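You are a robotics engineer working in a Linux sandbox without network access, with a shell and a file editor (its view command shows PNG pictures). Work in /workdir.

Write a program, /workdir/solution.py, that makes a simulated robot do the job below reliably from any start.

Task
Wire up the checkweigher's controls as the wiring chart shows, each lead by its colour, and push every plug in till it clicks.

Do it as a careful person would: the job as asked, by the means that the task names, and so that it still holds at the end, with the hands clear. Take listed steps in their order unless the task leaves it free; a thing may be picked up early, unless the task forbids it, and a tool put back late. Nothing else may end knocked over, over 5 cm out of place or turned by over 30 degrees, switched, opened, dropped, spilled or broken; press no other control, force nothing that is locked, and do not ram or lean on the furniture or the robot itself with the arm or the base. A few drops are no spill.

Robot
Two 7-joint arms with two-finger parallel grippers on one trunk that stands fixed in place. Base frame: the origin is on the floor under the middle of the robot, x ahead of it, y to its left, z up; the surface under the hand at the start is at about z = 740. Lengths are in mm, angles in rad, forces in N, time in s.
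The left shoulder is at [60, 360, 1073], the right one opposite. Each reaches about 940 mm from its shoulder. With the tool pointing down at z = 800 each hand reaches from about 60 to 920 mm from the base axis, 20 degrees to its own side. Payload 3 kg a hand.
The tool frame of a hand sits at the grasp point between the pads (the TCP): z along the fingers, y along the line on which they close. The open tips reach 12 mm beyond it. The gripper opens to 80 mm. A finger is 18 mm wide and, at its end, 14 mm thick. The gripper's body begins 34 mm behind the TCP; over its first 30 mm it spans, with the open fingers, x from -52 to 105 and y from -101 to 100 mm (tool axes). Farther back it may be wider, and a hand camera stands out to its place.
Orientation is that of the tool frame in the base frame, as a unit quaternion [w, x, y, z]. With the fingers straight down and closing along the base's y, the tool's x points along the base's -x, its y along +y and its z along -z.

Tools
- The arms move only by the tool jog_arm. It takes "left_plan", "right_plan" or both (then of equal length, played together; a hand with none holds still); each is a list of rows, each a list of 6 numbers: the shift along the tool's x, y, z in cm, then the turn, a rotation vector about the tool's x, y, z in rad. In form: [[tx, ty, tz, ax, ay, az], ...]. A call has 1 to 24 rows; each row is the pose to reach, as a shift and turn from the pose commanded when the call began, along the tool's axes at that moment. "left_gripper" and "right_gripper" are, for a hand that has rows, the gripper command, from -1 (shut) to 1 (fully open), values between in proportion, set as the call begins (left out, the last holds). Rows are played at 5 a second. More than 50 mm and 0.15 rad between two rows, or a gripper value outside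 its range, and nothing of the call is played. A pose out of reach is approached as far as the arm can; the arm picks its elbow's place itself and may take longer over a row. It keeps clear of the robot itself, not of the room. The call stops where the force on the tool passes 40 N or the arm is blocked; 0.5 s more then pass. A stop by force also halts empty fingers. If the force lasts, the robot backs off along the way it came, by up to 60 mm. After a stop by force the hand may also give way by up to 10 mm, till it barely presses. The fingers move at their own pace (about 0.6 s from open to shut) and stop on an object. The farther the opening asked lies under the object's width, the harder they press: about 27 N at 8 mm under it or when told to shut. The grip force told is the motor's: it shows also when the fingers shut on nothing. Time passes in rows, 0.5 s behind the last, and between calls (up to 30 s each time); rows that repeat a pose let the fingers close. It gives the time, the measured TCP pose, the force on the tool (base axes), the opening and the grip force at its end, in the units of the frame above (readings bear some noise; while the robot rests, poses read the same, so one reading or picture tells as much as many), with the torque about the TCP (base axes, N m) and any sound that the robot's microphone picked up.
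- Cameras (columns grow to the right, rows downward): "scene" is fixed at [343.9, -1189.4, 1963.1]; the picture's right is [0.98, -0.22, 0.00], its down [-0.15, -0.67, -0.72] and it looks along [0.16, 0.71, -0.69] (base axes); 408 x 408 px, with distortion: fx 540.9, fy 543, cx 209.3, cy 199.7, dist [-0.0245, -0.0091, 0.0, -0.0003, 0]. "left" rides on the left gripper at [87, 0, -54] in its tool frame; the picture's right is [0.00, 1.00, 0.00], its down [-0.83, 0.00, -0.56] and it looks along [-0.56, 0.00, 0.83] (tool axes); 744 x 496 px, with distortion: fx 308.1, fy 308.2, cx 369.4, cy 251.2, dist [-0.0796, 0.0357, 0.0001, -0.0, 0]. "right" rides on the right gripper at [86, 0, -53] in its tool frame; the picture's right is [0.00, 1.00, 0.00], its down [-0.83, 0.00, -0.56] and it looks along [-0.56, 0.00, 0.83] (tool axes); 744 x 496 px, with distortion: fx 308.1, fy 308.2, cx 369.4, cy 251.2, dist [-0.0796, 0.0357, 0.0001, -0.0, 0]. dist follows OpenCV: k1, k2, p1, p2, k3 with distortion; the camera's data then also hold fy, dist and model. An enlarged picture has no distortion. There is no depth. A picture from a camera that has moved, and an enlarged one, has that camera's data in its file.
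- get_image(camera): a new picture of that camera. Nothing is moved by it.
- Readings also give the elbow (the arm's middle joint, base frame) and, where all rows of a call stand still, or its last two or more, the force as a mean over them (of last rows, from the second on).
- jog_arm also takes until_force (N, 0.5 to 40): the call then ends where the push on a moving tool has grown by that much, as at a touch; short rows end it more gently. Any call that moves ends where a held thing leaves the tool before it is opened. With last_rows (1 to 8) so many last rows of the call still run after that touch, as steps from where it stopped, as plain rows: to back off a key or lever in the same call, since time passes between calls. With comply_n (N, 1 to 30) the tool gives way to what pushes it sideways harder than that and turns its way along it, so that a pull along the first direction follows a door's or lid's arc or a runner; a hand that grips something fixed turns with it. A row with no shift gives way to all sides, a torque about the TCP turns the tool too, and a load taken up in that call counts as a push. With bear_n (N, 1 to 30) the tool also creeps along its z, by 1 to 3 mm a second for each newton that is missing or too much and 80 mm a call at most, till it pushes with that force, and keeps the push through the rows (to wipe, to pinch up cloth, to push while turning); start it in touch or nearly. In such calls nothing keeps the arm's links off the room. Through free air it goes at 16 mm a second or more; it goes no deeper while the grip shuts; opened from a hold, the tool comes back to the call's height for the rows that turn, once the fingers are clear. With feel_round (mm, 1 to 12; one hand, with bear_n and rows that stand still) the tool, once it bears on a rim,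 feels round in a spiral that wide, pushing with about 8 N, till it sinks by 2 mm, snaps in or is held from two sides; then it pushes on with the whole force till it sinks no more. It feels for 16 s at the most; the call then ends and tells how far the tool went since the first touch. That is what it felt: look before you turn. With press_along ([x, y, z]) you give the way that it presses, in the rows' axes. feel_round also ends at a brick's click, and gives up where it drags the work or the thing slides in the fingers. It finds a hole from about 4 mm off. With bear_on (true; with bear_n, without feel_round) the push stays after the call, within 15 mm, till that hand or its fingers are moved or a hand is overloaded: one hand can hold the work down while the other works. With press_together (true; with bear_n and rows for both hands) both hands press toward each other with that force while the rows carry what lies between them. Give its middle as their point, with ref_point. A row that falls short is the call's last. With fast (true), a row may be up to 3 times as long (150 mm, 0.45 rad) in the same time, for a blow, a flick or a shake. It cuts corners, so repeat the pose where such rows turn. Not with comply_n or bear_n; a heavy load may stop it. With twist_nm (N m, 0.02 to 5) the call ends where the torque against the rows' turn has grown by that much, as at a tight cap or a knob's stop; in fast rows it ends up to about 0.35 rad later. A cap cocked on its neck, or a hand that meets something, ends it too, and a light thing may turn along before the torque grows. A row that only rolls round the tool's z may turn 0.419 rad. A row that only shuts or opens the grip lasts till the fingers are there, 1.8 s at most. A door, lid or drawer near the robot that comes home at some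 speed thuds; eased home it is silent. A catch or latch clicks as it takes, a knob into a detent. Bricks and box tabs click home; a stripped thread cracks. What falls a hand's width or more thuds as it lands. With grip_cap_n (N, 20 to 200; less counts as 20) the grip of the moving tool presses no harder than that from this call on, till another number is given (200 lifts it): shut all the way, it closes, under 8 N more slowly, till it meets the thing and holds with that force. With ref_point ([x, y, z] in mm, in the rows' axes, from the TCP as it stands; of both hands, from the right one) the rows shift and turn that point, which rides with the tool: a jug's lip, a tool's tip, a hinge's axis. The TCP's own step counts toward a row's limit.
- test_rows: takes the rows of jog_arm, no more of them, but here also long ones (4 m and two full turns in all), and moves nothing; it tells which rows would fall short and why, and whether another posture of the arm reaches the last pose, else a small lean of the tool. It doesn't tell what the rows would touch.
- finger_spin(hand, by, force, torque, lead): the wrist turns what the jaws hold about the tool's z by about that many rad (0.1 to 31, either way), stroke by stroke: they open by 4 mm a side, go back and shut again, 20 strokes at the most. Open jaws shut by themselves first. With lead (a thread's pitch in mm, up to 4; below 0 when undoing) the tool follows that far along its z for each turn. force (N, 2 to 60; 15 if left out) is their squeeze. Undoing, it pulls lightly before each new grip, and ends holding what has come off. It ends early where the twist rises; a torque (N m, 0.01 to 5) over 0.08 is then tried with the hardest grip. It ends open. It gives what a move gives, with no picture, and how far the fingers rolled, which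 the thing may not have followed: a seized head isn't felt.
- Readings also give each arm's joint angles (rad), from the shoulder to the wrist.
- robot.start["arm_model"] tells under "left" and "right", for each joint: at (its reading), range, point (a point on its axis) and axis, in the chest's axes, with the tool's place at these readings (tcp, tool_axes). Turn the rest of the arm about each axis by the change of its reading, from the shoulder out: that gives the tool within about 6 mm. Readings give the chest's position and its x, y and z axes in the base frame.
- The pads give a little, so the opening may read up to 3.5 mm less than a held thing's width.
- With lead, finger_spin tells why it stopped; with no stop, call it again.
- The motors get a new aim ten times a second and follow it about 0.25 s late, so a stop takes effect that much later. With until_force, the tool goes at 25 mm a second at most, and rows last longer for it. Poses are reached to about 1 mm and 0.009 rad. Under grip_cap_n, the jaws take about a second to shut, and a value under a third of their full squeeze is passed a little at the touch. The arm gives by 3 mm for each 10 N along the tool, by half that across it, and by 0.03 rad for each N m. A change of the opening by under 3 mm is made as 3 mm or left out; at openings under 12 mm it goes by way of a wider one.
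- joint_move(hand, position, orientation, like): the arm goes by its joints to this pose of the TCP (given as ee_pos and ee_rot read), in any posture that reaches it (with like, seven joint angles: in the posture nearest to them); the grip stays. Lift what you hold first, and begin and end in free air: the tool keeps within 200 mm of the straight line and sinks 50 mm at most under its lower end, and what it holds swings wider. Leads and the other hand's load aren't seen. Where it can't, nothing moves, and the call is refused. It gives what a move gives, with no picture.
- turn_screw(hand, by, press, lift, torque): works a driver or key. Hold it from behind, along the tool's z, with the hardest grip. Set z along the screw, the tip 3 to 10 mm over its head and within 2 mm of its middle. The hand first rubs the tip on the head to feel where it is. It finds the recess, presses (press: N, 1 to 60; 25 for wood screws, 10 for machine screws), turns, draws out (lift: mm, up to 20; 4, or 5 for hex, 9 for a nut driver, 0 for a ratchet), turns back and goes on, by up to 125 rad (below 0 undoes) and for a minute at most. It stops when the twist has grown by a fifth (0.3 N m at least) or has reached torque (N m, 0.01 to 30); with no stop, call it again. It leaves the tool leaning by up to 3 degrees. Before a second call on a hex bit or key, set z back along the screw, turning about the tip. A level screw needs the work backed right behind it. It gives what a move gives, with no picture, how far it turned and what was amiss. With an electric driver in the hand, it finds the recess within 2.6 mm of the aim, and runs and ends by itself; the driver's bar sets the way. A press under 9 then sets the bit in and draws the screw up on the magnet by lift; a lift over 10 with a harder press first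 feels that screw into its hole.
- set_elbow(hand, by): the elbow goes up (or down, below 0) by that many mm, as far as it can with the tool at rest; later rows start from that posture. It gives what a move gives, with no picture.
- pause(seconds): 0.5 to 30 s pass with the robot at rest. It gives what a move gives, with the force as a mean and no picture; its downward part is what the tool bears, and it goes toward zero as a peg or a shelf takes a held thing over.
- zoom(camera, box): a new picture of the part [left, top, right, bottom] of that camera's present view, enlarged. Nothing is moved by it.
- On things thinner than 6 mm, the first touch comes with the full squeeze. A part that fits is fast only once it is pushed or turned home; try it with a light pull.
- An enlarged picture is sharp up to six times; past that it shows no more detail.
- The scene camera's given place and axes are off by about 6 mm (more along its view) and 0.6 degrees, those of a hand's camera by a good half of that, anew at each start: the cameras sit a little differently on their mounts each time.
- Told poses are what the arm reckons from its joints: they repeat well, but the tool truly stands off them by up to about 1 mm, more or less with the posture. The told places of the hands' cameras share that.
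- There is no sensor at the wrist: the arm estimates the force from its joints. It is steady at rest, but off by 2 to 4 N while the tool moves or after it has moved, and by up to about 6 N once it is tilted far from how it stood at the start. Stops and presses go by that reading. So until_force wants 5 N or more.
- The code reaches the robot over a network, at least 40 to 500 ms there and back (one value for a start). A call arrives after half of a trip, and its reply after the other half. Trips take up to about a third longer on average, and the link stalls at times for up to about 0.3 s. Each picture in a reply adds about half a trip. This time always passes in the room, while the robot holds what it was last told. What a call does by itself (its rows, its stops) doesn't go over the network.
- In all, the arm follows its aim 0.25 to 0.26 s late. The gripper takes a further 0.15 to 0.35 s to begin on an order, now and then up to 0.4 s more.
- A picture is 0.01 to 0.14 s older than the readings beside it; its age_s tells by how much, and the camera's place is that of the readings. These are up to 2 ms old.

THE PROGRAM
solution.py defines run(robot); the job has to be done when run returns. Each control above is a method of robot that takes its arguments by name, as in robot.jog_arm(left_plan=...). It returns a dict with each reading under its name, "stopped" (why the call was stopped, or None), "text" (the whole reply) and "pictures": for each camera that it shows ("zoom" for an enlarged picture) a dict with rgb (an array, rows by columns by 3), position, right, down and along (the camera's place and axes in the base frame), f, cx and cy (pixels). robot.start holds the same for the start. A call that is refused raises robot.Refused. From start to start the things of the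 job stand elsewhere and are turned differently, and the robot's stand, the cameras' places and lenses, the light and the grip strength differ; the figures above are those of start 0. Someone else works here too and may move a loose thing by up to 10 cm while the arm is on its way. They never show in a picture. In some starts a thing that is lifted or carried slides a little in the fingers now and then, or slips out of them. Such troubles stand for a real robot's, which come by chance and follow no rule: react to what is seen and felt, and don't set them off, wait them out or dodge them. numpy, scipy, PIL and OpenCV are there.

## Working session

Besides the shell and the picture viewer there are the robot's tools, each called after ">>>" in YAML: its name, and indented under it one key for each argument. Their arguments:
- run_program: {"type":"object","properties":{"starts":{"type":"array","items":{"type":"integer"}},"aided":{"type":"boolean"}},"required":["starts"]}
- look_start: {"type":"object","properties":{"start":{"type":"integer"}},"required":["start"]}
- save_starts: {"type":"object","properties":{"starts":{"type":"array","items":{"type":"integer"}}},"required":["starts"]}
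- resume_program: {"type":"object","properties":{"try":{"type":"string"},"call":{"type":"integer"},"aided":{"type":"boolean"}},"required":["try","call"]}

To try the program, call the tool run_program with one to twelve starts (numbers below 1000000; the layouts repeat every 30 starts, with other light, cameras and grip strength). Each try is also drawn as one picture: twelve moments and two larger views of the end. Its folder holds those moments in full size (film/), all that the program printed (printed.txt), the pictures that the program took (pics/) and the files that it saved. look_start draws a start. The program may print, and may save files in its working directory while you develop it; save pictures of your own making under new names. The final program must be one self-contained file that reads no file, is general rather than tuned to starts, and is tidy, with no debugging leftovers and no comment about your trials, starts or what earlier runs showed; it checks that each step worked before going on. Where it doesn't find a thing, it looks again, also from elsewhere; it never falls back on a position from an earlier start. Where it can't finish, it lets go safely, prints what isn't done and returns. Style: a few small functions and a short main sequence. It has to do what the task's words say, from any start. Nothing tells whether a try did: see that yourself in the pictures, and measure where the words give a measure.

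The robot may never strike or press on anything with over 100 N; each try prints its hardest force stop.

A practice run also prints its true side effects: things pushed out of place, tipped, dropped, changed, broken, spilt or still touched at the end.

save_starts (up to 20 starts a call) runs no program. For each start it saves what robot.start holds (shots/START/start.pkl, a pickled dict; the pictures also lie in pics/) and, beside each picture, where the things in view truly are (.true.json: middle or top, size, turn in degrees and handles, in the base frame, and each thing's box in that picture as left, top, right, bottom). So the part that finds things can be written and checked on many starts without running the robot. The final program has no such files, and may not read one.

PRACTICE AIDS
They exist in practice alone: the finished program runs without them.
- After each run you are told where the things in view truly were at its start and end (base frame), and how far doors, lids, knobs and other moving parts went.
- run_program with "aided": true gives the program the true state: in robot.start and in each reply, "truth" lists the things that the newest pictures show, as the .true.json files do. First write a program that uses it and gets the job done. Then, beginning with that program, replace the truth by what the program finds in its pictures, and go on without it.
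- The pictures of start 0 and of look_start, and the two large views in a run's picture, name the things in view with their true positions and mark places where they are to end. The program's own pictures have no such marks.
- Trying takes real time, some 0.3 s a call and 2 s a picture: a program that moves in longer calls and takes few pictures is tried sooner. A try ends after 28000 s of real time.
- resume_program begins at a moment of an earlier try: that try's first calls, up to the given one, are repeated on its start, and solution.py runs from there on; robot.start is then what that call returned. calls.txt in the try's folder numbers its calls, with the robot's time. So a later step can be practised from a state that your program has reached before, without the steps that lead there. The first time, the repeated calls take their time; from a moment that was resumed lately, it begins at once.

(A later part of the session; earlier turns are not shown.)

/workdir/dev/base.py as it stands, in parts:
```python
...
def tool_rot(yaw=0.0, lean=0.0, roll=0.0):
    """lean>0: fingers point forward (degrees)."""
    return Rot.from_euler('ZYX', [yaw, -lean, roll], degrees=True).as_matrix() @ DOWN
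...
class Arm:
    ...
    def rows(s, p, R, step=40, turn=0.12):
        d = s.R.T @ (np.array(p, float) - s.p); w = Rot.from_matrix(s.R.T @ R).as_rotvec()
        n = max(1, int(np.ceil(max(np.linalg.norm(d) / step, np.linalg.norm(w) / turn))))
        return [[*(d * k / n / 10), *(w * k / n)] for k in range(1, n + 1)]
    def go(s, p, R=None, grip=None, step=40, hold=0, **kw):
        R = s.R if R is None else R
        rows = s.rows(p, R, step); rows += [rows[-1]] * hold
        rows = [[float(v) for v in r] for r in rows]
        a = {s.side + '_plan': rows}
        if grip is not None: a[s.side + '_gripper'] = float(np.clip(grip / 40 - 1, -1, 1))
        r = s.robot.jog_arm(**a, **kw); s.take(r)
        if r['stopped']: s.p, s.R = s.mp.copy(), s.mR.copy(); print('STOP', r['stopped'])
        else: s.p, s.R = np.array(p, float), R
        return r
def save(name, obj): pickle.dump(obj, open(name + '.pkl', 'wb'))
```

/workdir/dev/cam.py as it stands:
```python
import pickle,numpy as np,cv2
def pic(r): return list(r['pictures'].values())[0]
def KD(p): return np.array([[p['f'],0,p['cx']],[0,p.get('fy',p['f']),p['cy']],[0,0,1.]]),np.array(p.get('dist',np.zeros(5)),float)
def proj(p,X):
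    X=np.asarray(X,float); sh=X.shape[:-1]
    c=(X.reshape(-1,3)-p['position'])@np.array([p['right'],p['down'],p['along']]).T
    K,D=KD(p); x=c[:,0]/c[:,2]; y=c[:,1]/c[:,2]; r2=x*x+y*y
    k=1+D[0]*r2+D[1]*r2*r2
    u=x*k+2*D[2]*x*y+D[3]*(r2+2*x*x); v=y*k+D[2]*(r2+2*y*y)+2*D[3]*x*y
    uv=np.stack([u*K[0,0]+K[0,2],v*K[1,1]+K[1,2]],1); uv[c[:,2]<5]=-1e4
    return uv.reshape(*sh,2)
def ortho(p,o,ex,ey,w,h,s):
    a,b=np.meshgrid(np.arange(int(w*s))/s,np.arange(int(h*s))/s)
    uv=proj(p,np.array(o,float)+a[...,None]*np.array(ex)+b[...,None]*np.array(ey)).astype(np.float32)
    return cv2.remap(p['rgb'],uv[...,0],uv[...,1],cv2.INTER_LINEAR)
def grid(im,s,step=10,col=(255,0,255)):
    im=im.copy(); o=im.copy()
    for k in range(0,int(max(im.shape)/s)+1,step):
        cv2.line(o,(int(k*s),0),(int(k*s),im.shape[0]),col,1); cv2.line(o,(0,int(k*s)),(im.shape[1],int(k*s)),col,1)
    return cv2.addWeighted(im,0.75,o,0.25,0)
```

View /workdir/v/a.png

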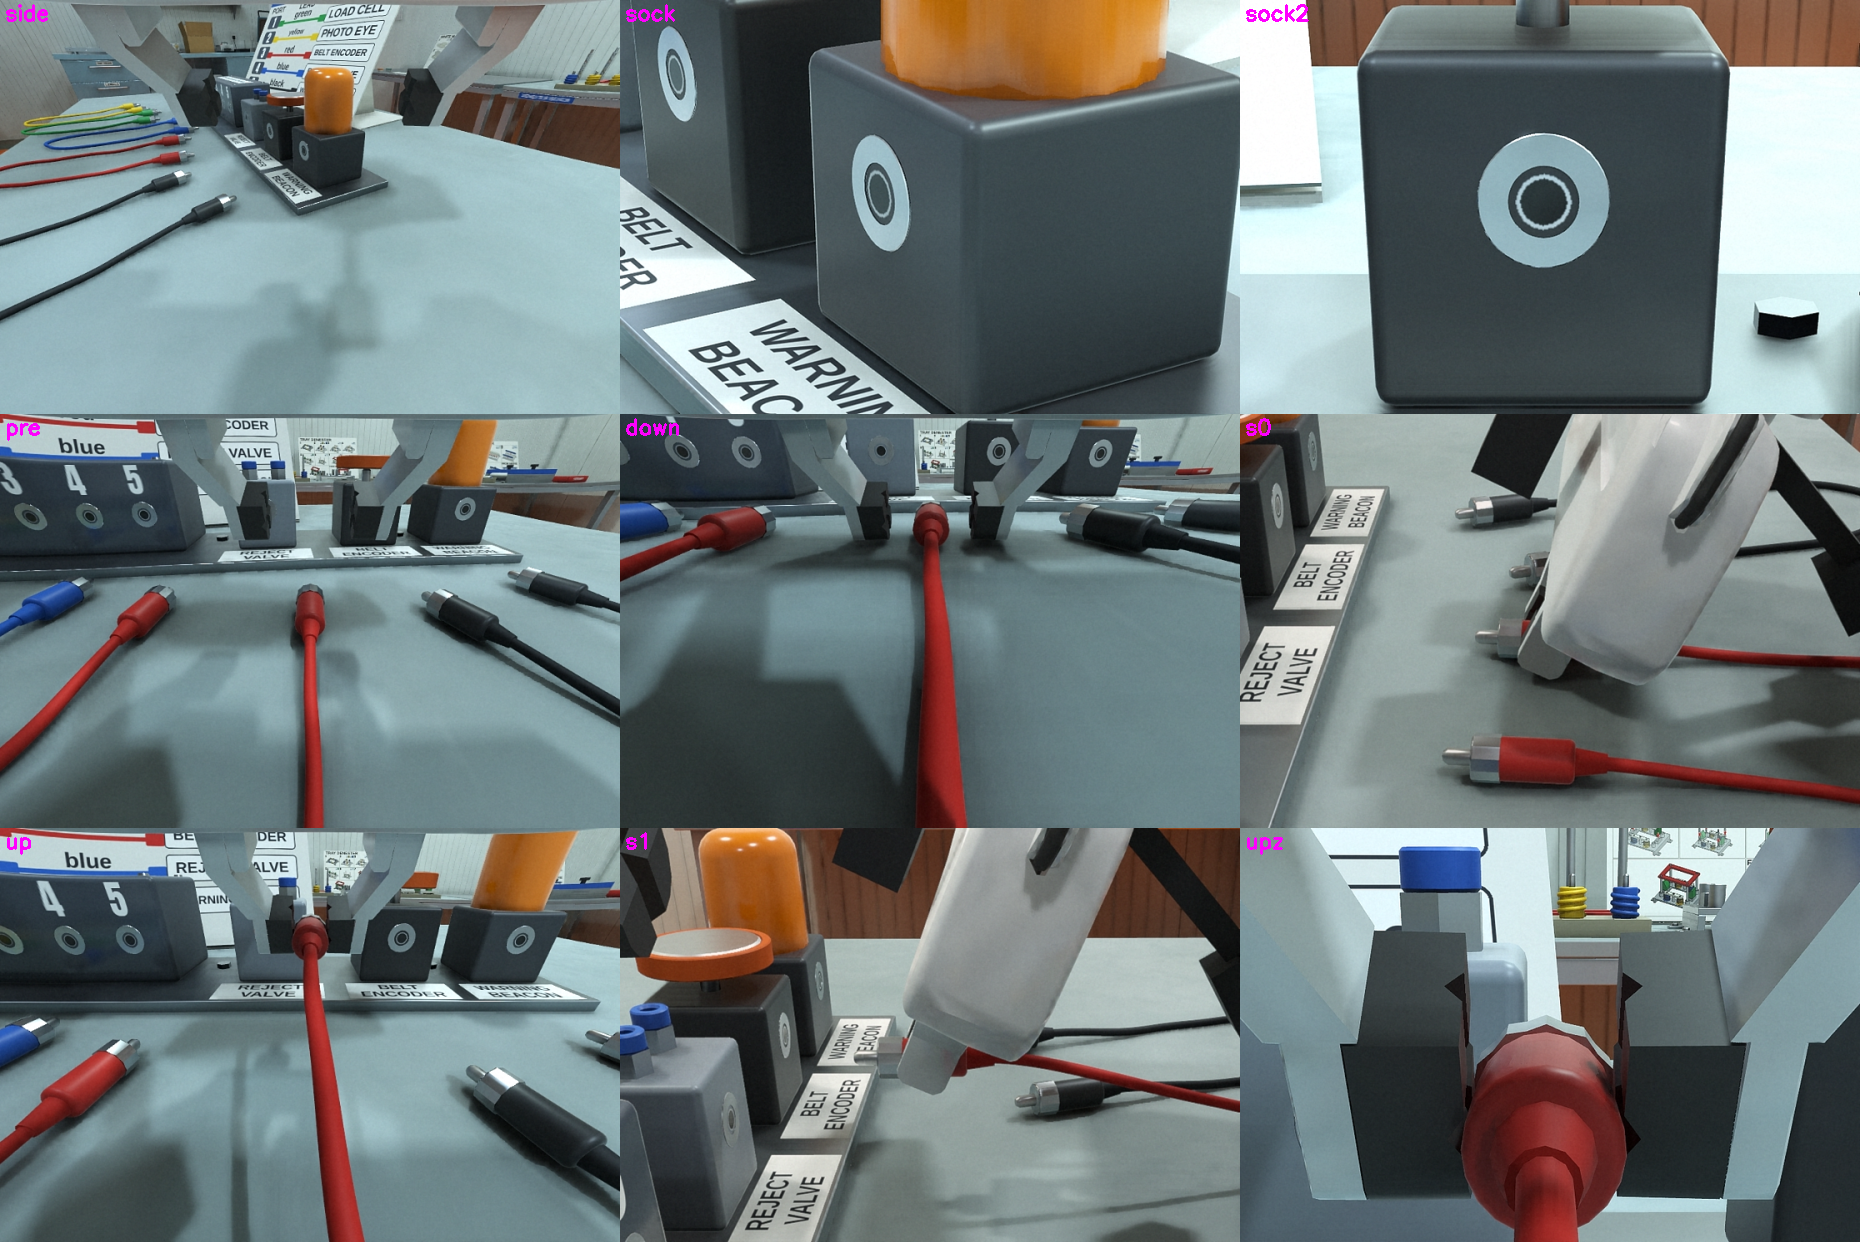

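```bash
cd /workdir && cat > dev/fitrail.py <<'EOF'
import sys; sys.path.insert(0,'dev')
from cam import *
from scipy.optimize import least_squares
from scipy.spatial.transform import Rotation as Rot
o2=pickle.load(open('runs/002_start0/out.pkl','rb')); o4=pickle.load(open('runs/004_start0/out.pkl','rb'))
views=[('r',pic(o2[k])) for k in ['r0','r1','r2','r3','rz0','rz1','rz2','rz3']]+[('l',pic(o2[k])) for k in ['l0','l1','l2','lz0','lz1','lz2']]+[('r',pic(o4[k])) for k in ['side','sock','front','sock2','pre','down','up']]+[('l',pic(o4[k])) for k in ['frontl','s0','s1']]
ys=[295,209,116,74,32,-10,-52,-149,-239,-323]
S=5
yy,xx=np.mgrid[-8*S:8*S+1,-8*S:8*S+1]/S; r=np.hypot(xx,yy)
t=cv2.GaussianBlur((((r>4.7)&(r<9))|((r>3)&(r<3.6))).astype(np.float32),(0,0),0.5*S)
obs=[]
for vi,(h,p) in enumerate(views):
    for i,y in enumerate(ys):
        X=np.array([768.5,y,777.7]); uv=proj(p,X)
        if not(20<uv[0]<724 and 20<uv[1]<480): continue
        d=X-p['position']; 
        if d[0]/np.linalg.norm(d)<0.5: continue
        im=ortho(p,X+[0,18,18],[0,-1,0],[0,0,-1],36,36,S); g=cv2.cvtColor(im,cv2.COLOR_RGB2GRAY).astype(np.float32)
        m=cv2.matchTemplate(g,t,cv2.TM_CCOEFF_NORMED); _,v,_,(a,b)=cv2.minMaxLoc(m)
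        if v<0.7: continue
        Y=X+[0,18-(a/S+8),18-(b/S+8)]
        obs.append((vi,i,Y))
print(len(obs))
def res(x):
    P=x[:30].reshape(10,3); out=[]
    for vi,i,Y in obs:
        h,p=views[vi]; e=x[30:36] if h=='l' else x[36:42]
        A=np.array([p['right'],p['down'],p['along']]).T
        d=A@Rot.from_rotvec(e[3:]*0.006).apply(A.T@(Y-p['position'])); d/=np.linalg.norm(d)
        v=P[i]-(p['position']+A@e[:3]*2); out+=list((v-d*(v@d))/0.5)
    return np.r_[out,x[30:]]
x0=np.r_[np.array([[768.5,y,777.7] for y in ys]).ravel(),np.zeros(12)]
s=least_squares(res,x0,loss='soft_l1'); P=s.x[:30].reshape(10,3); np.set_printoptions(precision=2,suppress=True)
print(P,P[:,1]-P[4,1],[sum(o[1]==i for o in obs) for i in range(10)],s.x[30:].reshape(4,3)*[[2],[.344],[2],[.344]],np.std(s.fun)*0.5,sep='\n')
a=grid(ortho(pic(o4['front']),[768.5,-100,880],[0,-1,0],[0,0,-1],270,140,3),3)
b=grid(ortho(pic(o4['front']),[791,-100,880],[0,-1,0],[0,0,-1],270,140,3),3)
c=grid(ortho(pic(o4['frontl']),[768.5,340,880],[0,-1,0],[0,0,-1],270,140,3),3)
d=grid(ortho(pic(o4['side']),[720,-323,880],[1,0,0],[0,0,-1],270,140,3),3)
cv2.imwrite('v/a.png',np.vstack([np.hstack([a,b]),np.hstack([c,d])])[...,::-1])
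EOF
python3 dev/fitrail.py
```

```text
57
[[ 701.66  288.55  804.78]
 [ 864.83  281.79  752.3 ]
 [ 761.04  113.71  779.38]
 [ 760.93   71.54  779.46]
 [ 760.9    29.63  779.49]
 [ 761.    -12.41  779.36]
 [ 761.11  -54.51  779.34]
 [ 760.89 -150.45  779.14]
 [ 761.11 -240.44  779.27]
 [ 760.99 -325.32  779.32]]
[ 258.93  252.16   84.09   41.91    0.    -42.03  -84.13 -180.08 -270.07
 -354.94]
[0, 0, 5, 6, 8, 10, 9, 4, 9, 6]
[[ 1.12  0.8   1.39]
 [-0.05  0.18  0.21]
 [-0.47 -2.86 -7.93]
 [ 0.17 -0.34  0.28]]
0.19400889133069096
```

View /workdir/v/a.png

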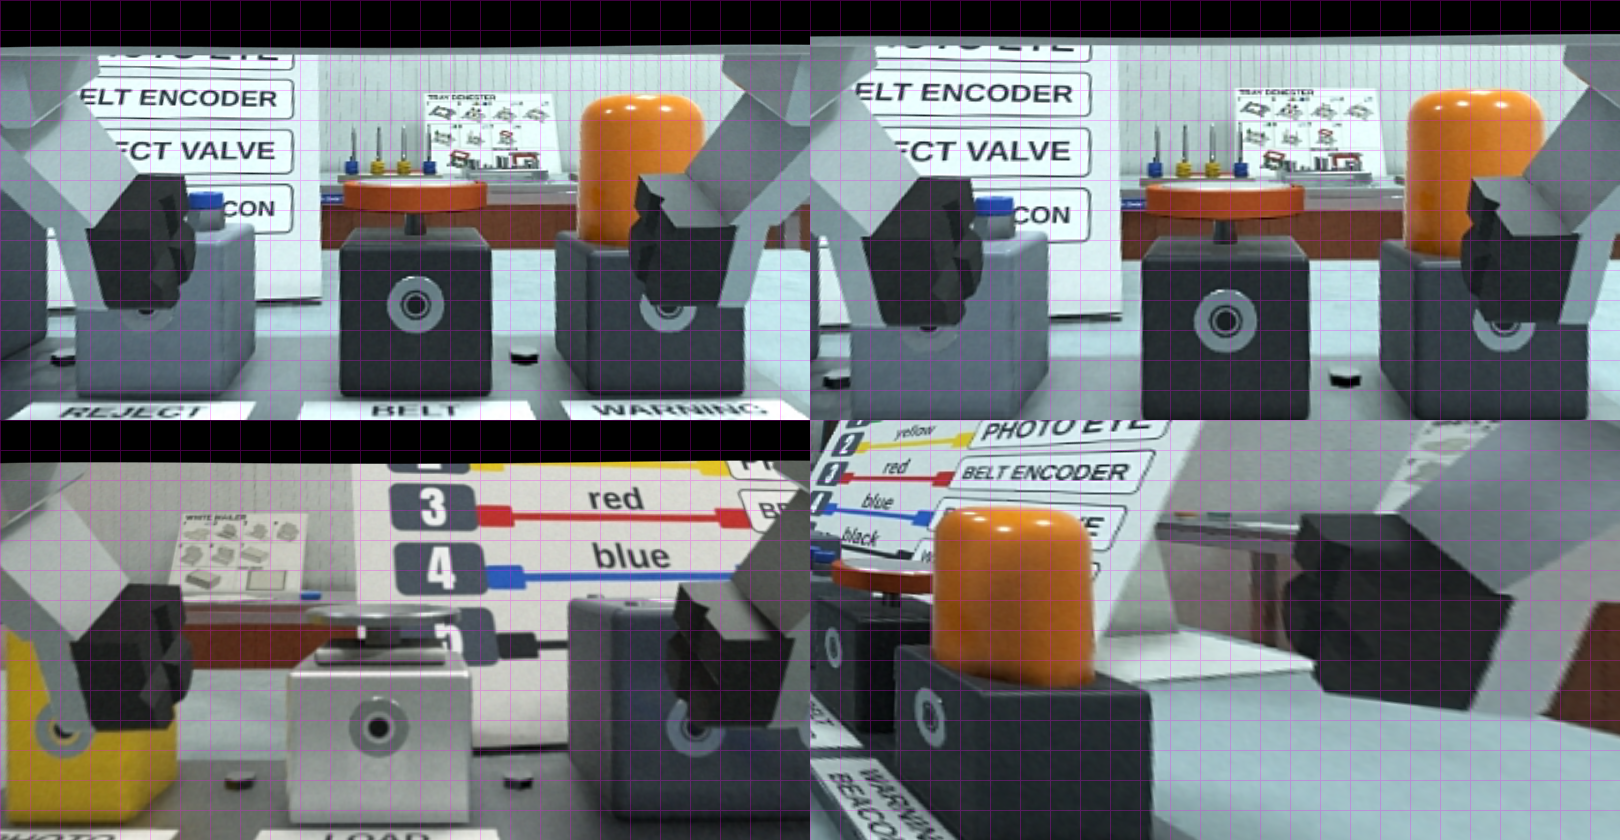

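```bash
cd /workdir && cat >> dev/base.py <<'EOF'
def px(p, X):
    c = (np.array(X, float) - p['position']) @ np.array([p['right'], p['down'], p['along']]).T
    x, y = c[0] / c[2], c[1] / c[2]; r2 = x * x + y * y; k = 1 + p['dist'][0] * r2 + p['dist'][1] * r2 * r2
    return p['cx'] + p['f'] * x * k, p['cy'] + p['f'] * y * k
def zoom_at(robot, cam, X, w=62):
    p = robot.get_image(camera=cam)['pictures'][cam]
    u, v = px(p, X)
    return robot.zoom(camera=cam, box=[int(u - w), int(v - w * 2 / 3), int(u + w), int(v + w * 2 / 3)])
def plugs(r, name): return [(t['centre'], t['yaw'], t.get('tilt')) for t in (r['truth']['things'] if isinstance(r['truth'], dict) else r['truth']) if t['name'] == name + ' plug']
def pr(tag, r, s='right'):
    extra = [l for l in r['text'].split('\n') if not l.startswith(('left', 'right', 'chest', 'time'))]
    print(tag, r[s + '_ee_pos'], r[s + '_wrist_force'], r[s + '_width'], [e[:200] for e in extra])
EOF
cat dev/base.py > solution.py && cat >> solution.py <<'EOF'
def run(robot):
    L, R = Arm(robot, 'left'), Arm(robot, 'right')
    R.p = np.array([690, -177, 800.]); R.R = tool_rot(0, 25)
    out = {}
    y0, z0 = -240.4, 787.3
    for dy, dz in [(6, 0), (4, 0), (3, 0), (2, 0), (-2, 0), (-3, 0), (-4, 0), (0, 4), (0, 3), (0, 2), (0, -2), (0, -3), (0, -4), (0, 0)]:
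        R.go([724, y0 + dy, z0 + dz])
        r = R.go([744, y0 + dy, z0 + dz], step=1.5, until_force=6)
        print(dy, dz, r['right_ee_pos'], r['right_wrist_force'], r.get('sound'))
        if 'click' in r['text']: pr('click', r); break
        if (dy, dz) != (0, 0): R.go([724, R.p[1], R.p[2]])
    out['a'] = r = zoom_at(robot, 'left', R.p, 100); print(plugs(r, 'red'))
    for k in range(6):
        pr('push', R.go(R.p + [1, 0, 0], hold=2))
    out['b'] = r = zoom_at(robot, 'left', R.p, 100); print(plugs(r, 'red'))
    for k in range(12):
        pr('pull', R.go(R.p - [1, 0, 0], hold=2))
    out['c'] = r = zoom_at(robot, 'left', R.p, 100); print(plugs(r, 'red'))
    save('out', out)
EOF
sed -i "s/; print('STOP', r\['stopped'\])//" solution.py dev/base.py; tail -8 runs/004_start0/calls.txt
```

```text
22 30.9 s get_image
23 31.6 s zoom
24 33.2 s jog_arm
25 33.6 s get_image
26 34.3 s get_image
27 35.0 s zoom
28 35.6 s get_image
29 36.3 s zoom
```

>>> resume_program:
  try: "004_start0"
  call: 25
  aided: true

```text
start 0: the program ran to its end; ended at 131 s after 65 calls; force stops 0; side effects: weigher red lead b is still touched; picture: runs/005_start0/film.png
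truly, at the start (base frame, mm): green lead middle [502.0, 148.0, 743.0]; green plug middle [630.0, 181.0, 747.0], turned -96.0 degrees; green plug middle [622.0, 98.0, 747.0], turned -95.0 degrees; yellow lead middle [476.0, 249.0, 743.0]; yellow plug middle [585.0, 320.0, 747.0], turned -75.0 degrees; yellow plug middle [607.0, 239.0, 747.0], turned -80.0 degrees; red lead middle [530.0, -123.0, 743.0]; red plug middle [658.0, -93.0, 747.0], turned -95.0 degrees; red plug middle [650.0, -177.0, 747.0], turned -95.0 degrees; blue lead middle [558.0, 15.0, 743.0]; blue plug middle [684.0, 51.0, 747.0], turned -93.0 degrees; blue plug middle [680.0, -33.0, 747.0], turned -93.0 degrees; black lead middle [534.0, -332.0, 743.0]; black plug middle [638.0, -251.0, 747.0], turned -71.0 degrees; black plug middle [666.0, -330.0, 747.0], turned -71.0 degrees
truly, at the end (base frame, mm): green lead middle [502.0, 148.0, 743.0]; green plug middle [622.0, 98.0, 747.0], turned -95.0 degrees; red lead middle [586.0, -202.0, 752.0]; red plug middle [668.0, -84.0, 747.0], turned -59.0 degrees; red plug middle [730.0, -241.0, 780.0], turned -90.0 degrees; blue lead middle [558.0, 15.0, 743.0]; blue plug middle [684.0, 51.0, 747.0], turned -93.0 degrees; blue plug middle [680.0, -33.0, 747.0], turned -93.0 degrees; black lead middle [534.0, -332.0, 743.0]; black plug middle [638.0, -251.0, 747.0], turned -71.0 degrees; black plug middle [666.0, -330.0, 747.0], turned -71.0 degrees; wiring chart middle [982.0, 37.0, 873.0], turned -81.0 degrees
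6 0 [730.3, -234.9, 786.2] [-3.2, 1.1, 1.0] None
4 0 [730.2, -236.9, 787.7] [-2.5, 1.7, 0.2] None
3 0 [730.3, -236.6, 787.4] [-2.8, 1.2, 0.6] None
2 0 [732.5, -240.0, 787.5] [-2.6, 1.8, 1.1] None
-2 0 [730.0, -241.1, 787.3] [-2.2, 1.6, 0.7] None
-3 0 [730.3, -243.3, 787.2] [-3.1, 2.0, 0.7] None
-4 0 [730.3, -244.9, 787.5] [-2.0, 0.9, 0.4] None
0 4 [730.2, -240.3, 791.7] [-2.8, 2.0, 0.9] None
0 3 [732.2, -240.4, 788.6] [-3.9, 1.5, -2.0] None
0 2 [732.2, -239.9, 789.6] [-2.6, 1.4, -0.9] None
0 -2 [730.5, -240.2, 786.1] [-1.7, 1.4, 1.0] None
0 -3 [730.5, -240.6, 784.7] [-2.6, 1.4, 1.5] None
0 -4 [730.6, -240.6, 783.0] [-3.7, 1.4, 0.2] None
0 0 [730.7, -240.0, 788.7] [-1.9, 1.3, 1.1] None
[([668.0, -84.0, 747.0], -59.0, 90), ([735.0, -240.0, 781.0], -90.0, 88)]
push [731.1, -240.0, 788.6] [-4.3, 1.9, 2.9] 13.7 []
push [731.9, -240.2, 788.7] [-5.7, 2.3, 3.3] 13.7 []
push [732.4, -240.2, 788.7] [-6.9, 2.4, 3.6] 13.7 []
push [732.7, -240.1, 788.6] [-7.6, 2.4, 4.1] 13.7 []
push [733.1, -240.0, 788.6] [-10.0, 2.6, 4.8] 13.7 []
push [733.5, -240.0, 788.6] [-10.9, 2.4, 5.1] 13.7 []
[([668.0, -84.0, 747.0], -59.0, 90), ([738.0, -240.0, 781.0], -90.0, 88)]
pull [733.5, -240.0, 788.5] [-8.3, 2.4, 4.3] 13.7 []
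pull [733.4, -240.0, 788.5] [-5.5, 2.2, 3.6] 13.7 []
pull [732.8, -240.0, 788.5] [-6.4, 2.8, 3.7] 13.7 []
pull [732.4, -240.0, 788.4] [-3.2, 4.2, 2.8] 13.7 []
pull [731.0, -240.2, 788.3] [-3.0, 4.4, 2.6] 13.7 []
pull [731.0, -240.3, 788.3] [-2.9, 4.4, 2.6] 13.7 []
pull [729.9, -240.8, 787.0] [-1.4, 2.3, 0.8] 13.7 []
pull [729.1, -240.4, 787.5] [-1.6, 2.3, 0.7] 13.7 []
pull [727.9, -240.4, 787.3] [-0.6, 1.6, 0.6] 13.7 []
pull [727.0, -240.2, 787.2] [0.0, 1.6, 0.4] 13.7 []
pull [725.9, -241.1, 788.1] [-0.8, 2.7, -0.2] 13.7 []
pull [725.0, -240.9, 788.1] [-1.8, 1.8, -0.1] 13.7 []
[([668.0, -84.0, 747.0], -59.0, 90), ([730.0, -241.0, 780.0], -90.0, 88)]
```

```bash
cd /workdir && cat dev/base.py > solution.py && cat >> solution.py <<'EOF'
def run(robot):
    L, R = Arm(robot, 'left'), Arm(robot, 'right')
    R.p = np.array([690, -177, 800.]); R.R = tool_rot(0, 25)
    out = {}
    y0, z0 = -240.0, 787.8
    R.go([715, y0, z0]); pr('pre', R.go([726, y0, z0], step=4, hold=2))
    out['pre'] = zoom_at(robot, 'right', R.p, 62)
    for k in range(14):
        r = R.go(R.p + [2, 0, 0], hold=2); pr('push %.0f' % R.p[0], r)
        if r['right_wrist_force'][0] < -32: break
    out['b'] = r = zoom_at(robot, 'left', R.p, 100); print(plugs(r, 'red'))
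    out['in'] = zoom_at(robot, 'right', R.p, 62)
    for k in range(14):
        pr('pull %.0f' % (R.p[0] - 2), R.go(R.p - [2, 0, 0], hold=2))
    out['c'] = r = zoom_at(robot, 'left', R.p, 100); print(plugs(r, 'red'))
    save('out', out)
EOF
```

```text
(no output)
```

>>> resume_program:
  try: "004_start0"
  call: 25
  aided: true

```text
start 0: the program ran to its end; ended at 87 s after 38 calls; force stops 0; side effects: weigher red lead b is still touched; picture: runs/006_start0/film.png
truly, at the start (base frame, mm): green lead middle [502.0, 148.0, 743.0]; green plug middle [630.0, 181.0, 747.0], turned -96.0 degrees; green plug middle [622.0, 98.0, 747.0], turned -95.0 degrees; yellow lead middle [476.0, 249.0, 743.0]; yellow plug middle [585.0, 320.0, 747.0], turned -75.0 degrees; yellow plug middle [607.0, 239.0, 747.0], turned -80.0 degrees; red lead middle [530.0, -123.0, 743.0]; red plug middle [658.0, -93.0, 747.0], turned -95.0 degrees; red plug middle [650.0, -177.0, 747.0], turned -95.0 degrees; blue lead middle [558.0, 15.0, 743.0]; blue plug middle [684.0, 51.0, 747.0], turned -93.0 degrees; blue plug middle [680.0, -33.0, 747.0], turned -93.0 degrees; black lead middle [534.0, -332.0, 743.0]; black plug middle [638.0, -251.0, 747.0], turned -71.0 degrees; black plug middle [666.0, -330.0, 747.0], turned -71.0 degrees
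truly, at the end (base frame, mm): green lead middle [502.0, 148.0, 743.0]; green plug middle [622.0, 98.0, 747.0], turned -95.0 degrees; red lead middle [584.0, -202.0, 752.0]; red plug middle [668.0, -85.0, 747.0], turned -59.0 degrees; red plug middle [725.0, -240.0, 781.0], turned -90.0 degrees; blue lead middle [558.0, 15.0, 743.0]; blue plug middle [684.0, 51.0, 747.0], turned -93.0 degrees; blue plug middle [680.0, -33.0, 747.0], turned -93.0 degrees; black lead middle [534.0, -332.0, 743.0]; black plug middle [638.0, -251.0, 747.0], turned -71.0 degrees; black plug middle [666.0, -330.0, 747.0], turned -71.0 degrees; wiring chart middle [982.0, 37.0, 873.0], turned -81.0 degrees
pre [726.0, -240.7, 787.5] [-1.4, 1.0, 0.9] 13.7 []
push 728 [728.3, -241.1, 787.5] [-2.0, 0.8, 0.4] 13.7 []
push 730 [730.4, -240.2, 787.5] [-3.6, 1.6, 1.2] 13.7 []
push 732 [731.4, -240.2, 787.6] [-5.7, 1.8, 1.8] 13.7 []
push 734 [732.8, -240.3, 787.4] [-7.7, 2.5, 2.8] 13.7 []
push 736 [733.9, -240.2, 787.4] [-9.3, 2.2, 3.0] 13.7 []
push 738 [734.7, -240.3, 787.5] [-13.6, 1.9, 3.6] 13.7 []
push 740 [735.6, -240.0, 787.5] [-16.4, 0.8, 3.7] 13.7 []
push 742 [739.0, -240.2, 787.5] [-11.0, 1.8, 1.8] 13.7 ['heard: snap']
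push 744 [740.0, -240.2, 787.6] [-15.5, 0.9, 2.7] 13.7 []
push 746 [740.0, -240.2, 787.6] [-21.1, 0.9, 4.0] 13.7 []
push 748 [740.1, -240.2, 787.6] [-26.8, 1.1, 5.2] 13.7 []
push 750 [740.9, -239.9, 787.2] [-30.6, -0.5, 6.5] 13.7 []
push 752 [742.9, -240.3, 787.0] [-30.5, 0.0, 5.2] 13.7 []
push 754 [747.1, -240.1, 786.5] [-23.3, 0.9, 5.0] 13.7 []
[([667.0, -85.0, 747.0], -62.0, 90), ([745.0, -240.0, 780.0], -90.0, 90)]
pull 752 [747.1, -240.1, 786.4] [-17.3, 1.0, 4.2] 13.7 []
pull 750 [747.1, -240.1, 786.4] [-10.7, 2.5, 2.6] 13.7 []
pull 748 [747.0, -240.1, 786.3] [-5.3, 2.2, 0.8] 13.7 []
pull 746 [746.9, -240.1, 786.5] [0.7, 3.4, -0.9] 13.7 []
pull 744 [746.9, -240.1, 786.6] [3.6, 3.2, -1.6] 13.7 []
pull 742 [745.4, -240.3, 787.2] [6.3, 1.8, -3.0] 13.7 []
pull 740 [742.7, -240.0, 787.6] [7.7, 2.3, -2.1] 13.5 []
pull 738 [738.0, -240.2, 787.9] [-2.5, 1.7, 0.0] 13.5 ['heard: pop']
pull 736 [736.2, -241.0, 787.6] [-0.6, 1.9, -0.2] 13.5 []
pull 734 [734.3, -240.4, 787.6] [-1.2, 1.2, 0.3] 13.5 []
pull 732 [732.2, -241.1, 787.5] [-1.2, 1.9, 0.3] 13.5 []
pull 730 [730.7, -241.0, 787.2] [-1.2, 1.6, 0.0] 13.5 []
pull 728 [727.9, -240.5, 787.2] [-1.7, 2.1, 0.1] 13.5 []
pull 726 [726.5, -240.5, 787.9] [-1.0, 1.7, 0.5] 13.5 []
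[([668.0, -85.0, 747.0], -59.0, 90), ([725.0, -240.0, 781.0], -90.0, 88)]
```

```bash
cd /workdir && cat > dev/p1.py <<'EOF'
"""Wires the checkweigher: finds the rail and the plugs by camera, and clicks each plug into its socket."""
import cv2
import numpy as np
from scipy.ndimage import map_coordinates
from scipy.optimize import least_squares, minimize
from scipy.spatial.transform import Rotation

UP = np.array([0.0, 0.0, 1.0])
TABLE_Z = 740.0
SOCKET_Z = TABLE_Z + 39.7
PLUG_Z = TABLE_Z + 7.3
# The sockets' places along the rail, in mm to the left of port 3.
SOCKETS = {"photo eye": 290.0, "load cell": 187.0, "port 1": 84.0, "port 2": 42.0, "port 3": 0.0, "port 4": -42.0,
           "port 5": -84.0, "reject valve": -180.0, "belt encoder": -270.0, "warning beacon": -355.0}
LEAN = 25.0  # the hand leans back by this many degrees, so that its body clears the devices


# ---------------------------------------------------------------- geometry and pictures

def unit(v):
    return v / np.linalg.norm(v, axis=-1, keepdims=True)


def heading(yaw):
    return np.array([np.cos(np.radians(yaw)), np.sin(np.radians(yaw)), 0.0])


def tool_axes(yaw, lean, roll=0.0):
    """The tool's axes with the fingers down, then swung forward by lean and turned by yaw (degrees)."""
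    return Rotation.from_euler("ZYX", [yaw, -lean, roll], degrees=True).as_matrix() @ np.diag([-1.0, 1.0, -1.0])


class Rail:
    """The row of sockets. Its frame has the origin at port 3, x into the sockets and y along the row."""

    def __init__(self, x, y, yaw):
        self.origin, self.yaw = np.array([x, y, SOCKET_Z]), yaw
        self.axes = np.array([heading(yaw), heading(yaw + 90), UP])

    def point(self, ahead, left, up=0.0):
        return self.origin + np.array([ahead, left, up]) @ self.axes

    def socket(self, name):
        return self.point(0, SOCKETS[name])

    def local(self, points):
        return (points - self.origin) @ self.axes.T


class View:
    """A picture with its camera. mount holds the camera's shift (mm) and turn (rad) from its told place."""

    def __init__(self, picture, mount=np.zeros(6)):
        self.picture, self.rgb = picture, picture["rgb"]
        told = np.array([picture["right"], picture["down"], picture["along"]], float).T
        self.eye = np.array(picture["position"], float) + told @ mount[:3]
        self.axes = told @ Rotation.from_rotvec(mount[3:]).as_matrix()
        self.focal = np.array([picture["f"], picture.get("fy", picture["f"])])
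        self.centre = np.array([picture["cx"], picture["cy"]])
        self.dist = picture.get("dist", np.zeros(5))

    def project(self, points):
        local = (points - self.eye) @ self.axes
        flat = local[..., :2] / np.maximum(local[..., 2:], 1.0)
        r2 = np.minimum((flat ** 2).sum(-1, keepdims=True), 4.0)
        return self.centre + self.focal * flat * (1 + self.dist[0] * r2 + self.dist[1] * r2 ** 2)

    def shows(self, points, margin=0):
        pixel = self.project(points)
        return ((pixel >= margin) & (pixel < np.array(self.rgb.shape[1::-1]) - margin)).all(-1)

    def sample(self, image, points):
        """The image's values where a grid of points in space appears."""
        pixel = self.project(points).astype(np.float32)
        return cv2.remap(image, pixel[..., 0], pixel[..., 1], cv2.INTER_LINEAR)


def plane_grid(origin, row_axis, rows, column_axis, columns):
    return origin + rows[:, None, None] * row_axis + columns[None, :, None] * column_axis


# ---------------------------------------------------------------- finding the rail

def socket_map(view, face_x):
    """How much each spot of the upright plane x = face_x looks like a socket; returns a lookup for points."""
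    heights, lefts = np.arange(-90.0, 90.0), np.arange(-750.0, 750.0)
    grid = plane_grid(np.array([face_x, 0, SOCKET_Z]), UP, heights, heading(90), lefts)
    grey = view.sample(view.rgb.mean(2).astype(np.float32), grid)
    radius = np.hypot(*np.mgrid[-12:13, -12:13])
    ring = cv2.GaussianBlur(((radius > 4.3) & (radius < 9.5)).astype(np.float32), (0, 0), 1.2)
    match = np.pad(cv2.matchTemplate(grey, ring, cv2.TM_CCOEFF_NORMED), 12)
    hole = np.pad(cv2.matchTemplate(grey, ring[5:-5, 5:-5], cv2.TM_CCOEFF_NORMED), 7)
    score = cv2.dilate(np.clip(match, 0, 1) * np.clip(hole, 0, 1) * view.shows(grid, 10), np.ones((3, 3)))

    def lookup(points):
        hit = view.eye + (points - view.eye) * (face_x - view.eye[0]) / (points[..., :1] - view.eye[0])
        return map_coordinates(score, [hit[..., 2] - SOCKET_Z - heights[0], hit[..., 1] - lefts[0]], order=1)
    return lookup


def find_rail(view):
    """The rail's place that puts most of its sockets on socket-like spots, or None."""
    lefts, offsets = np.arange(-300.0, 300.0, 2), np.array(list(SOCKETS.values()))
    best = (0.0, None)
    for face_x in np.arange(view.eye[0] + 150, 900, 50):
        lookup, aheads = socket_map(view, face_x), face_x + np.arange(-26.0, 26.0, 2)
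        origins = plane_grid(UP * SOCKET_Z, heading(0), aheads, heading(90), lefts)
        for yaw in np.arange(-20.0, 20.5, 1.0):
            total = lookup(origins[:, :, None] + offsets[:, None] * heading(yaw + 90)).sum(-1)
            i, j = np.unravel_index(total.argmax(), total.shape)
            if total[i, j] > best[0]:
                best = (total[i, j], Rail(aheads[i], lefts[j], yaw))
    return best


def socket_centre(view, rail, name, reach):
    """The point of the rail's face, within reach of the socket, round which the picture is most symmetric."""
    guess, scale, size = rail.socket(name), 4, 11
    if not view.shows(guess, 25) or unit(guess - view.eye) @ rail.axes[0] < 0.45:
        return None
    span = np.arange(-(reach + size) * scale, (reach + size) * scale + 1) / scale
    patch = view.sample(view.rgb.astype(np.float32), plane_grid(guess, UP, span, rail.axes[1], span))
    radius = np.hypot(*np.mgrid[-size * scale:size * scale + 1, -size * scale:size * scale + 1]) / scale
    inner = slice(size * scale, -size * scale)

    def total(image, weights):
        return cv2.filter2D(image, cv2.CV_64F, weights)[inner, inner]

    patch = (patch - patch.mean((0, 1))).astype(np.float64)
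    rings = [np.clip(1 - np.abs(radius - r) / 0.6, 0, 1) for r in np.arange(0, size - 0.5, 0.6)]
    disc = sum(rings)
    level = (total(patch, disc) ** 2).sum(-1) / disc.sum()
    explained = sum((total(patch, ring) ** 2).sum(-1) / ring.sum() for ring in rings) - level
    share = explained / (total((patch ** 2).sum(-1), disc) - level + 20 * disc.sum())
    i, j = np.unravel_index(share.argmax(), share.shape)
    if share[i, j] < 0.6 or min(i, j) == 0 or max(i, j) == len(share) - 1:
        return None
    peak = [(a - c) / (2 * (a - 2 * b + c)) for a, b, c in (share[i - 1:i + 2, j], share[i, j - 1:j + 2])]
    return guess + ((i + peak[0]) / scale - reach) * UP + ((j + peak[1]) / scale - reach) * rail.axes[1]


def fit_rail(pictures, rail, mount):
    """Fits the rail's place and the camera's mounting to the sockets in several pictures."""
    for reach in (10, 4):
        seen = []
        for picture in pictures:
            view = View(picture, mount)
            centres = {name: socket_centre(view, rail, name, reach) for name in SOCKETS}
            seen += [(picture, name, unit((c - view.eye) @ view.axes)) for name, c in centres.items() if c is not None]

        def misses(guess):
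            place, errors = Rail(*guess[:3]), [guess[3:] / [3, 3, 6, 0.006, 0.006, 0.006]]
            for picture, name, ray in seen:
                view = View(picture, guess[3:])
                errors.append(np.cross((place.socket(name) - view.eye) @ view.axes, ray) / 0.4)
            return np.concatenate(errors)

        fit = least_squares(misses, [*rail.origin[:2], rail.yaw, *mount], loss="soft_l1", x_scale="jac")
        rail, mount = Rail(*fit.x[:3]), fit.x[3:]
    return rail, mount, len(seen), np.sqrt(np.mean(fit.fun[6:] ** 2)) * 0.4
EOF
cat > dev/t1.py <<'EOF'
import sys,time,pickle; sys.path.insert(0,'dev')
from p1 import *
np.set_printoptions(precision=1,suppress=True,linewidth=200)
for s in range(20):
    d=pickle.load(open(f'shots/{s}/start.pkl','rb')); o=[]
    for c in ['left','right']:
        t=time.time(); sc,r=find_rail(View(d['pictures'][c])); o.append((round(float(sc),1),r.origin[:2],float(r.yaw)))
    print(s,o,round(time.time()-t,1))
o2=pickle.load(open('runs/002_start0/out.pkl','rb')); o4=pickle.load(open('runs/004_start0/out.pkl','rb'))
pic=lambda r:list(r['pictures'].values())[0]
np.set_printoptions(precision=3)
ps=[pic(o2[k]) for k in ['l0','l1','l2','lz0','lz1','lz2']]+[pic(o4[k]) for k in ['frontl','s0','s1']]
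r,m,n,e=fit_rail(ps,Rail(764,30,0),np.zeros(6)); print(r.origin,r.yaw,m,n,e)
for p in ps:
    for k in ['photo eye','load cell','port 1']:
        c=socket_centre(View(p,m),r,k,10)
        if c is not None: print(k,r.local(c))
ps=[pic(o2[k]) for k in ['r0','r1','r2','r3']]+[pic(o4[k]) for k in ['side','front','pre']]
t=time.time(); r,m,n,e=fit_rail(ps,Rail(766,30,0),np.zeros(6)); print(r.origin,r.yaw,m,n,e,time.time()-t)
EOF
python3 dev/t1.py
```

```text
0 [(4.6, array([759.2,  26. ]), 0.0), (4.9, array([763.6,  32. ]), 0.0)] 2.2
1 [(4.3, array([707.3, -28. ]), 0.0), (6.0, array([717.4, -20. ]), 0.0)] 2.7
2 [(5.6, array([708.1, -24. ]), 0.0), (3.2, array([711.1, -22. ]), -1.0)] 1.9
3 [(2.7, array([707.2, -64. ]), 0.0), (5.8, array([709.8, -72. ]), 0.0)] 1.8
4 [(0.9, array([878.4, 262. ]), 1.0), (4.5, array([659.4, -20. ]), 0.0)] 1.9
5 [(6.4, array([760.3,  80. ]), 0.0), (5.0, array([765.7,  80. ]), 0.0)] 1.1
6 [(3.4, array([660.7,  74. ]), 0.0), (0.7, array([729., 132.]), 0.0)] 1.2
7 [(2.6, array([709.3, -72. ]), 0.0), (4.5, array([706.9, -70. ]), 0.0)] 2.0
8 [(4.0, array([715.7,  28. ]), -1.0), (5.7, array([712.3,  32. ]), 0.0)] 2.0
9 [(5.3, array([703.9,  30. ]), 1.0), (3.1, array([708.7,  26. ]), 0.0)] 1.3
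10 [(6.2, array([759.3,  32. ]), 0.0), (6.1, array([760.9,  32. ]), -1.0)] 1.5
11 [(5.9, array([657.9, -24. ]), 0.0), (3.4, array([656.4, -16. ]), 0.0)] 1.3
12 [(4.5, array([661.8, -26. ]), 0.0), (4.4, array([661.6, -20. ]), -1.0)] 1.5
13 [(5.5, array([710.2, -20. ]), 0.0), (5.6, array([710.7, -16. ]), 0.0)] 1.3
14 [(2.4, array([709., -74.]), 0.0), (4.1, array([708., -70.]), 0.0)] 1.3
15 [(4.2, array([708.2,  34. ]), 0.0), (6.4, array([704.7,  30. ]), 0.0)] 1.8
16 [(3.9, array([760.9, 126. ]), 0.0), (4.6, array([754.7, 126. ]), 0.0)] 1.0
17 [(6.4, array([757.2,  78. ]), 0.0), (4.7, array([760.7,  84. ]), 0.0)] 1.0
18 [(6.1, array([757.5, 126. ]), 0.0), (3.8, array([756.3, 128. ]), 0.0)] 1.2
19 [(6.0, array([759.7,  84. ]), 0.0), (2.3, array([759.7,  78. ]), 0.0)] 0.7
[759.246  28.208 779.7  ] 0.11915134547250261 [ 0.056 -0.919 -1.802 -0.     0.007  0.001] 27 0.6175804038984983
photo eye [ -0.    286.834  -0.122]
load cell [ -0.    185.751  -0.239]
port 1 [ 0.    83.897 -0.078]
photo eye [  0.    288.135   0.058]
load cell [ -0.    186.593  -0.029]
port 1 [ 0.    84.386  0.331]
photo eye [  0.    290.417  -0.126]
load cell [ -0.    188.181  -0.079]
port 1 [ 0.    85.439  0.239]
photo eye [ -0.    286.993  -0.03 ]
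load cell [ -0.    185.927  -0.223]
load cell [ -0.    186.904   0.032]
port 1 [-0.    84.838  0.158]
load cell [ -0.    186.767  -0.039]
[760.74   30.062 779.7  ] -0.06720987535104571 [ 0.244 -3.252 -8.457  0.002 -0.007  0.005] 34 0.1504840244181604 5.037764072418213
```

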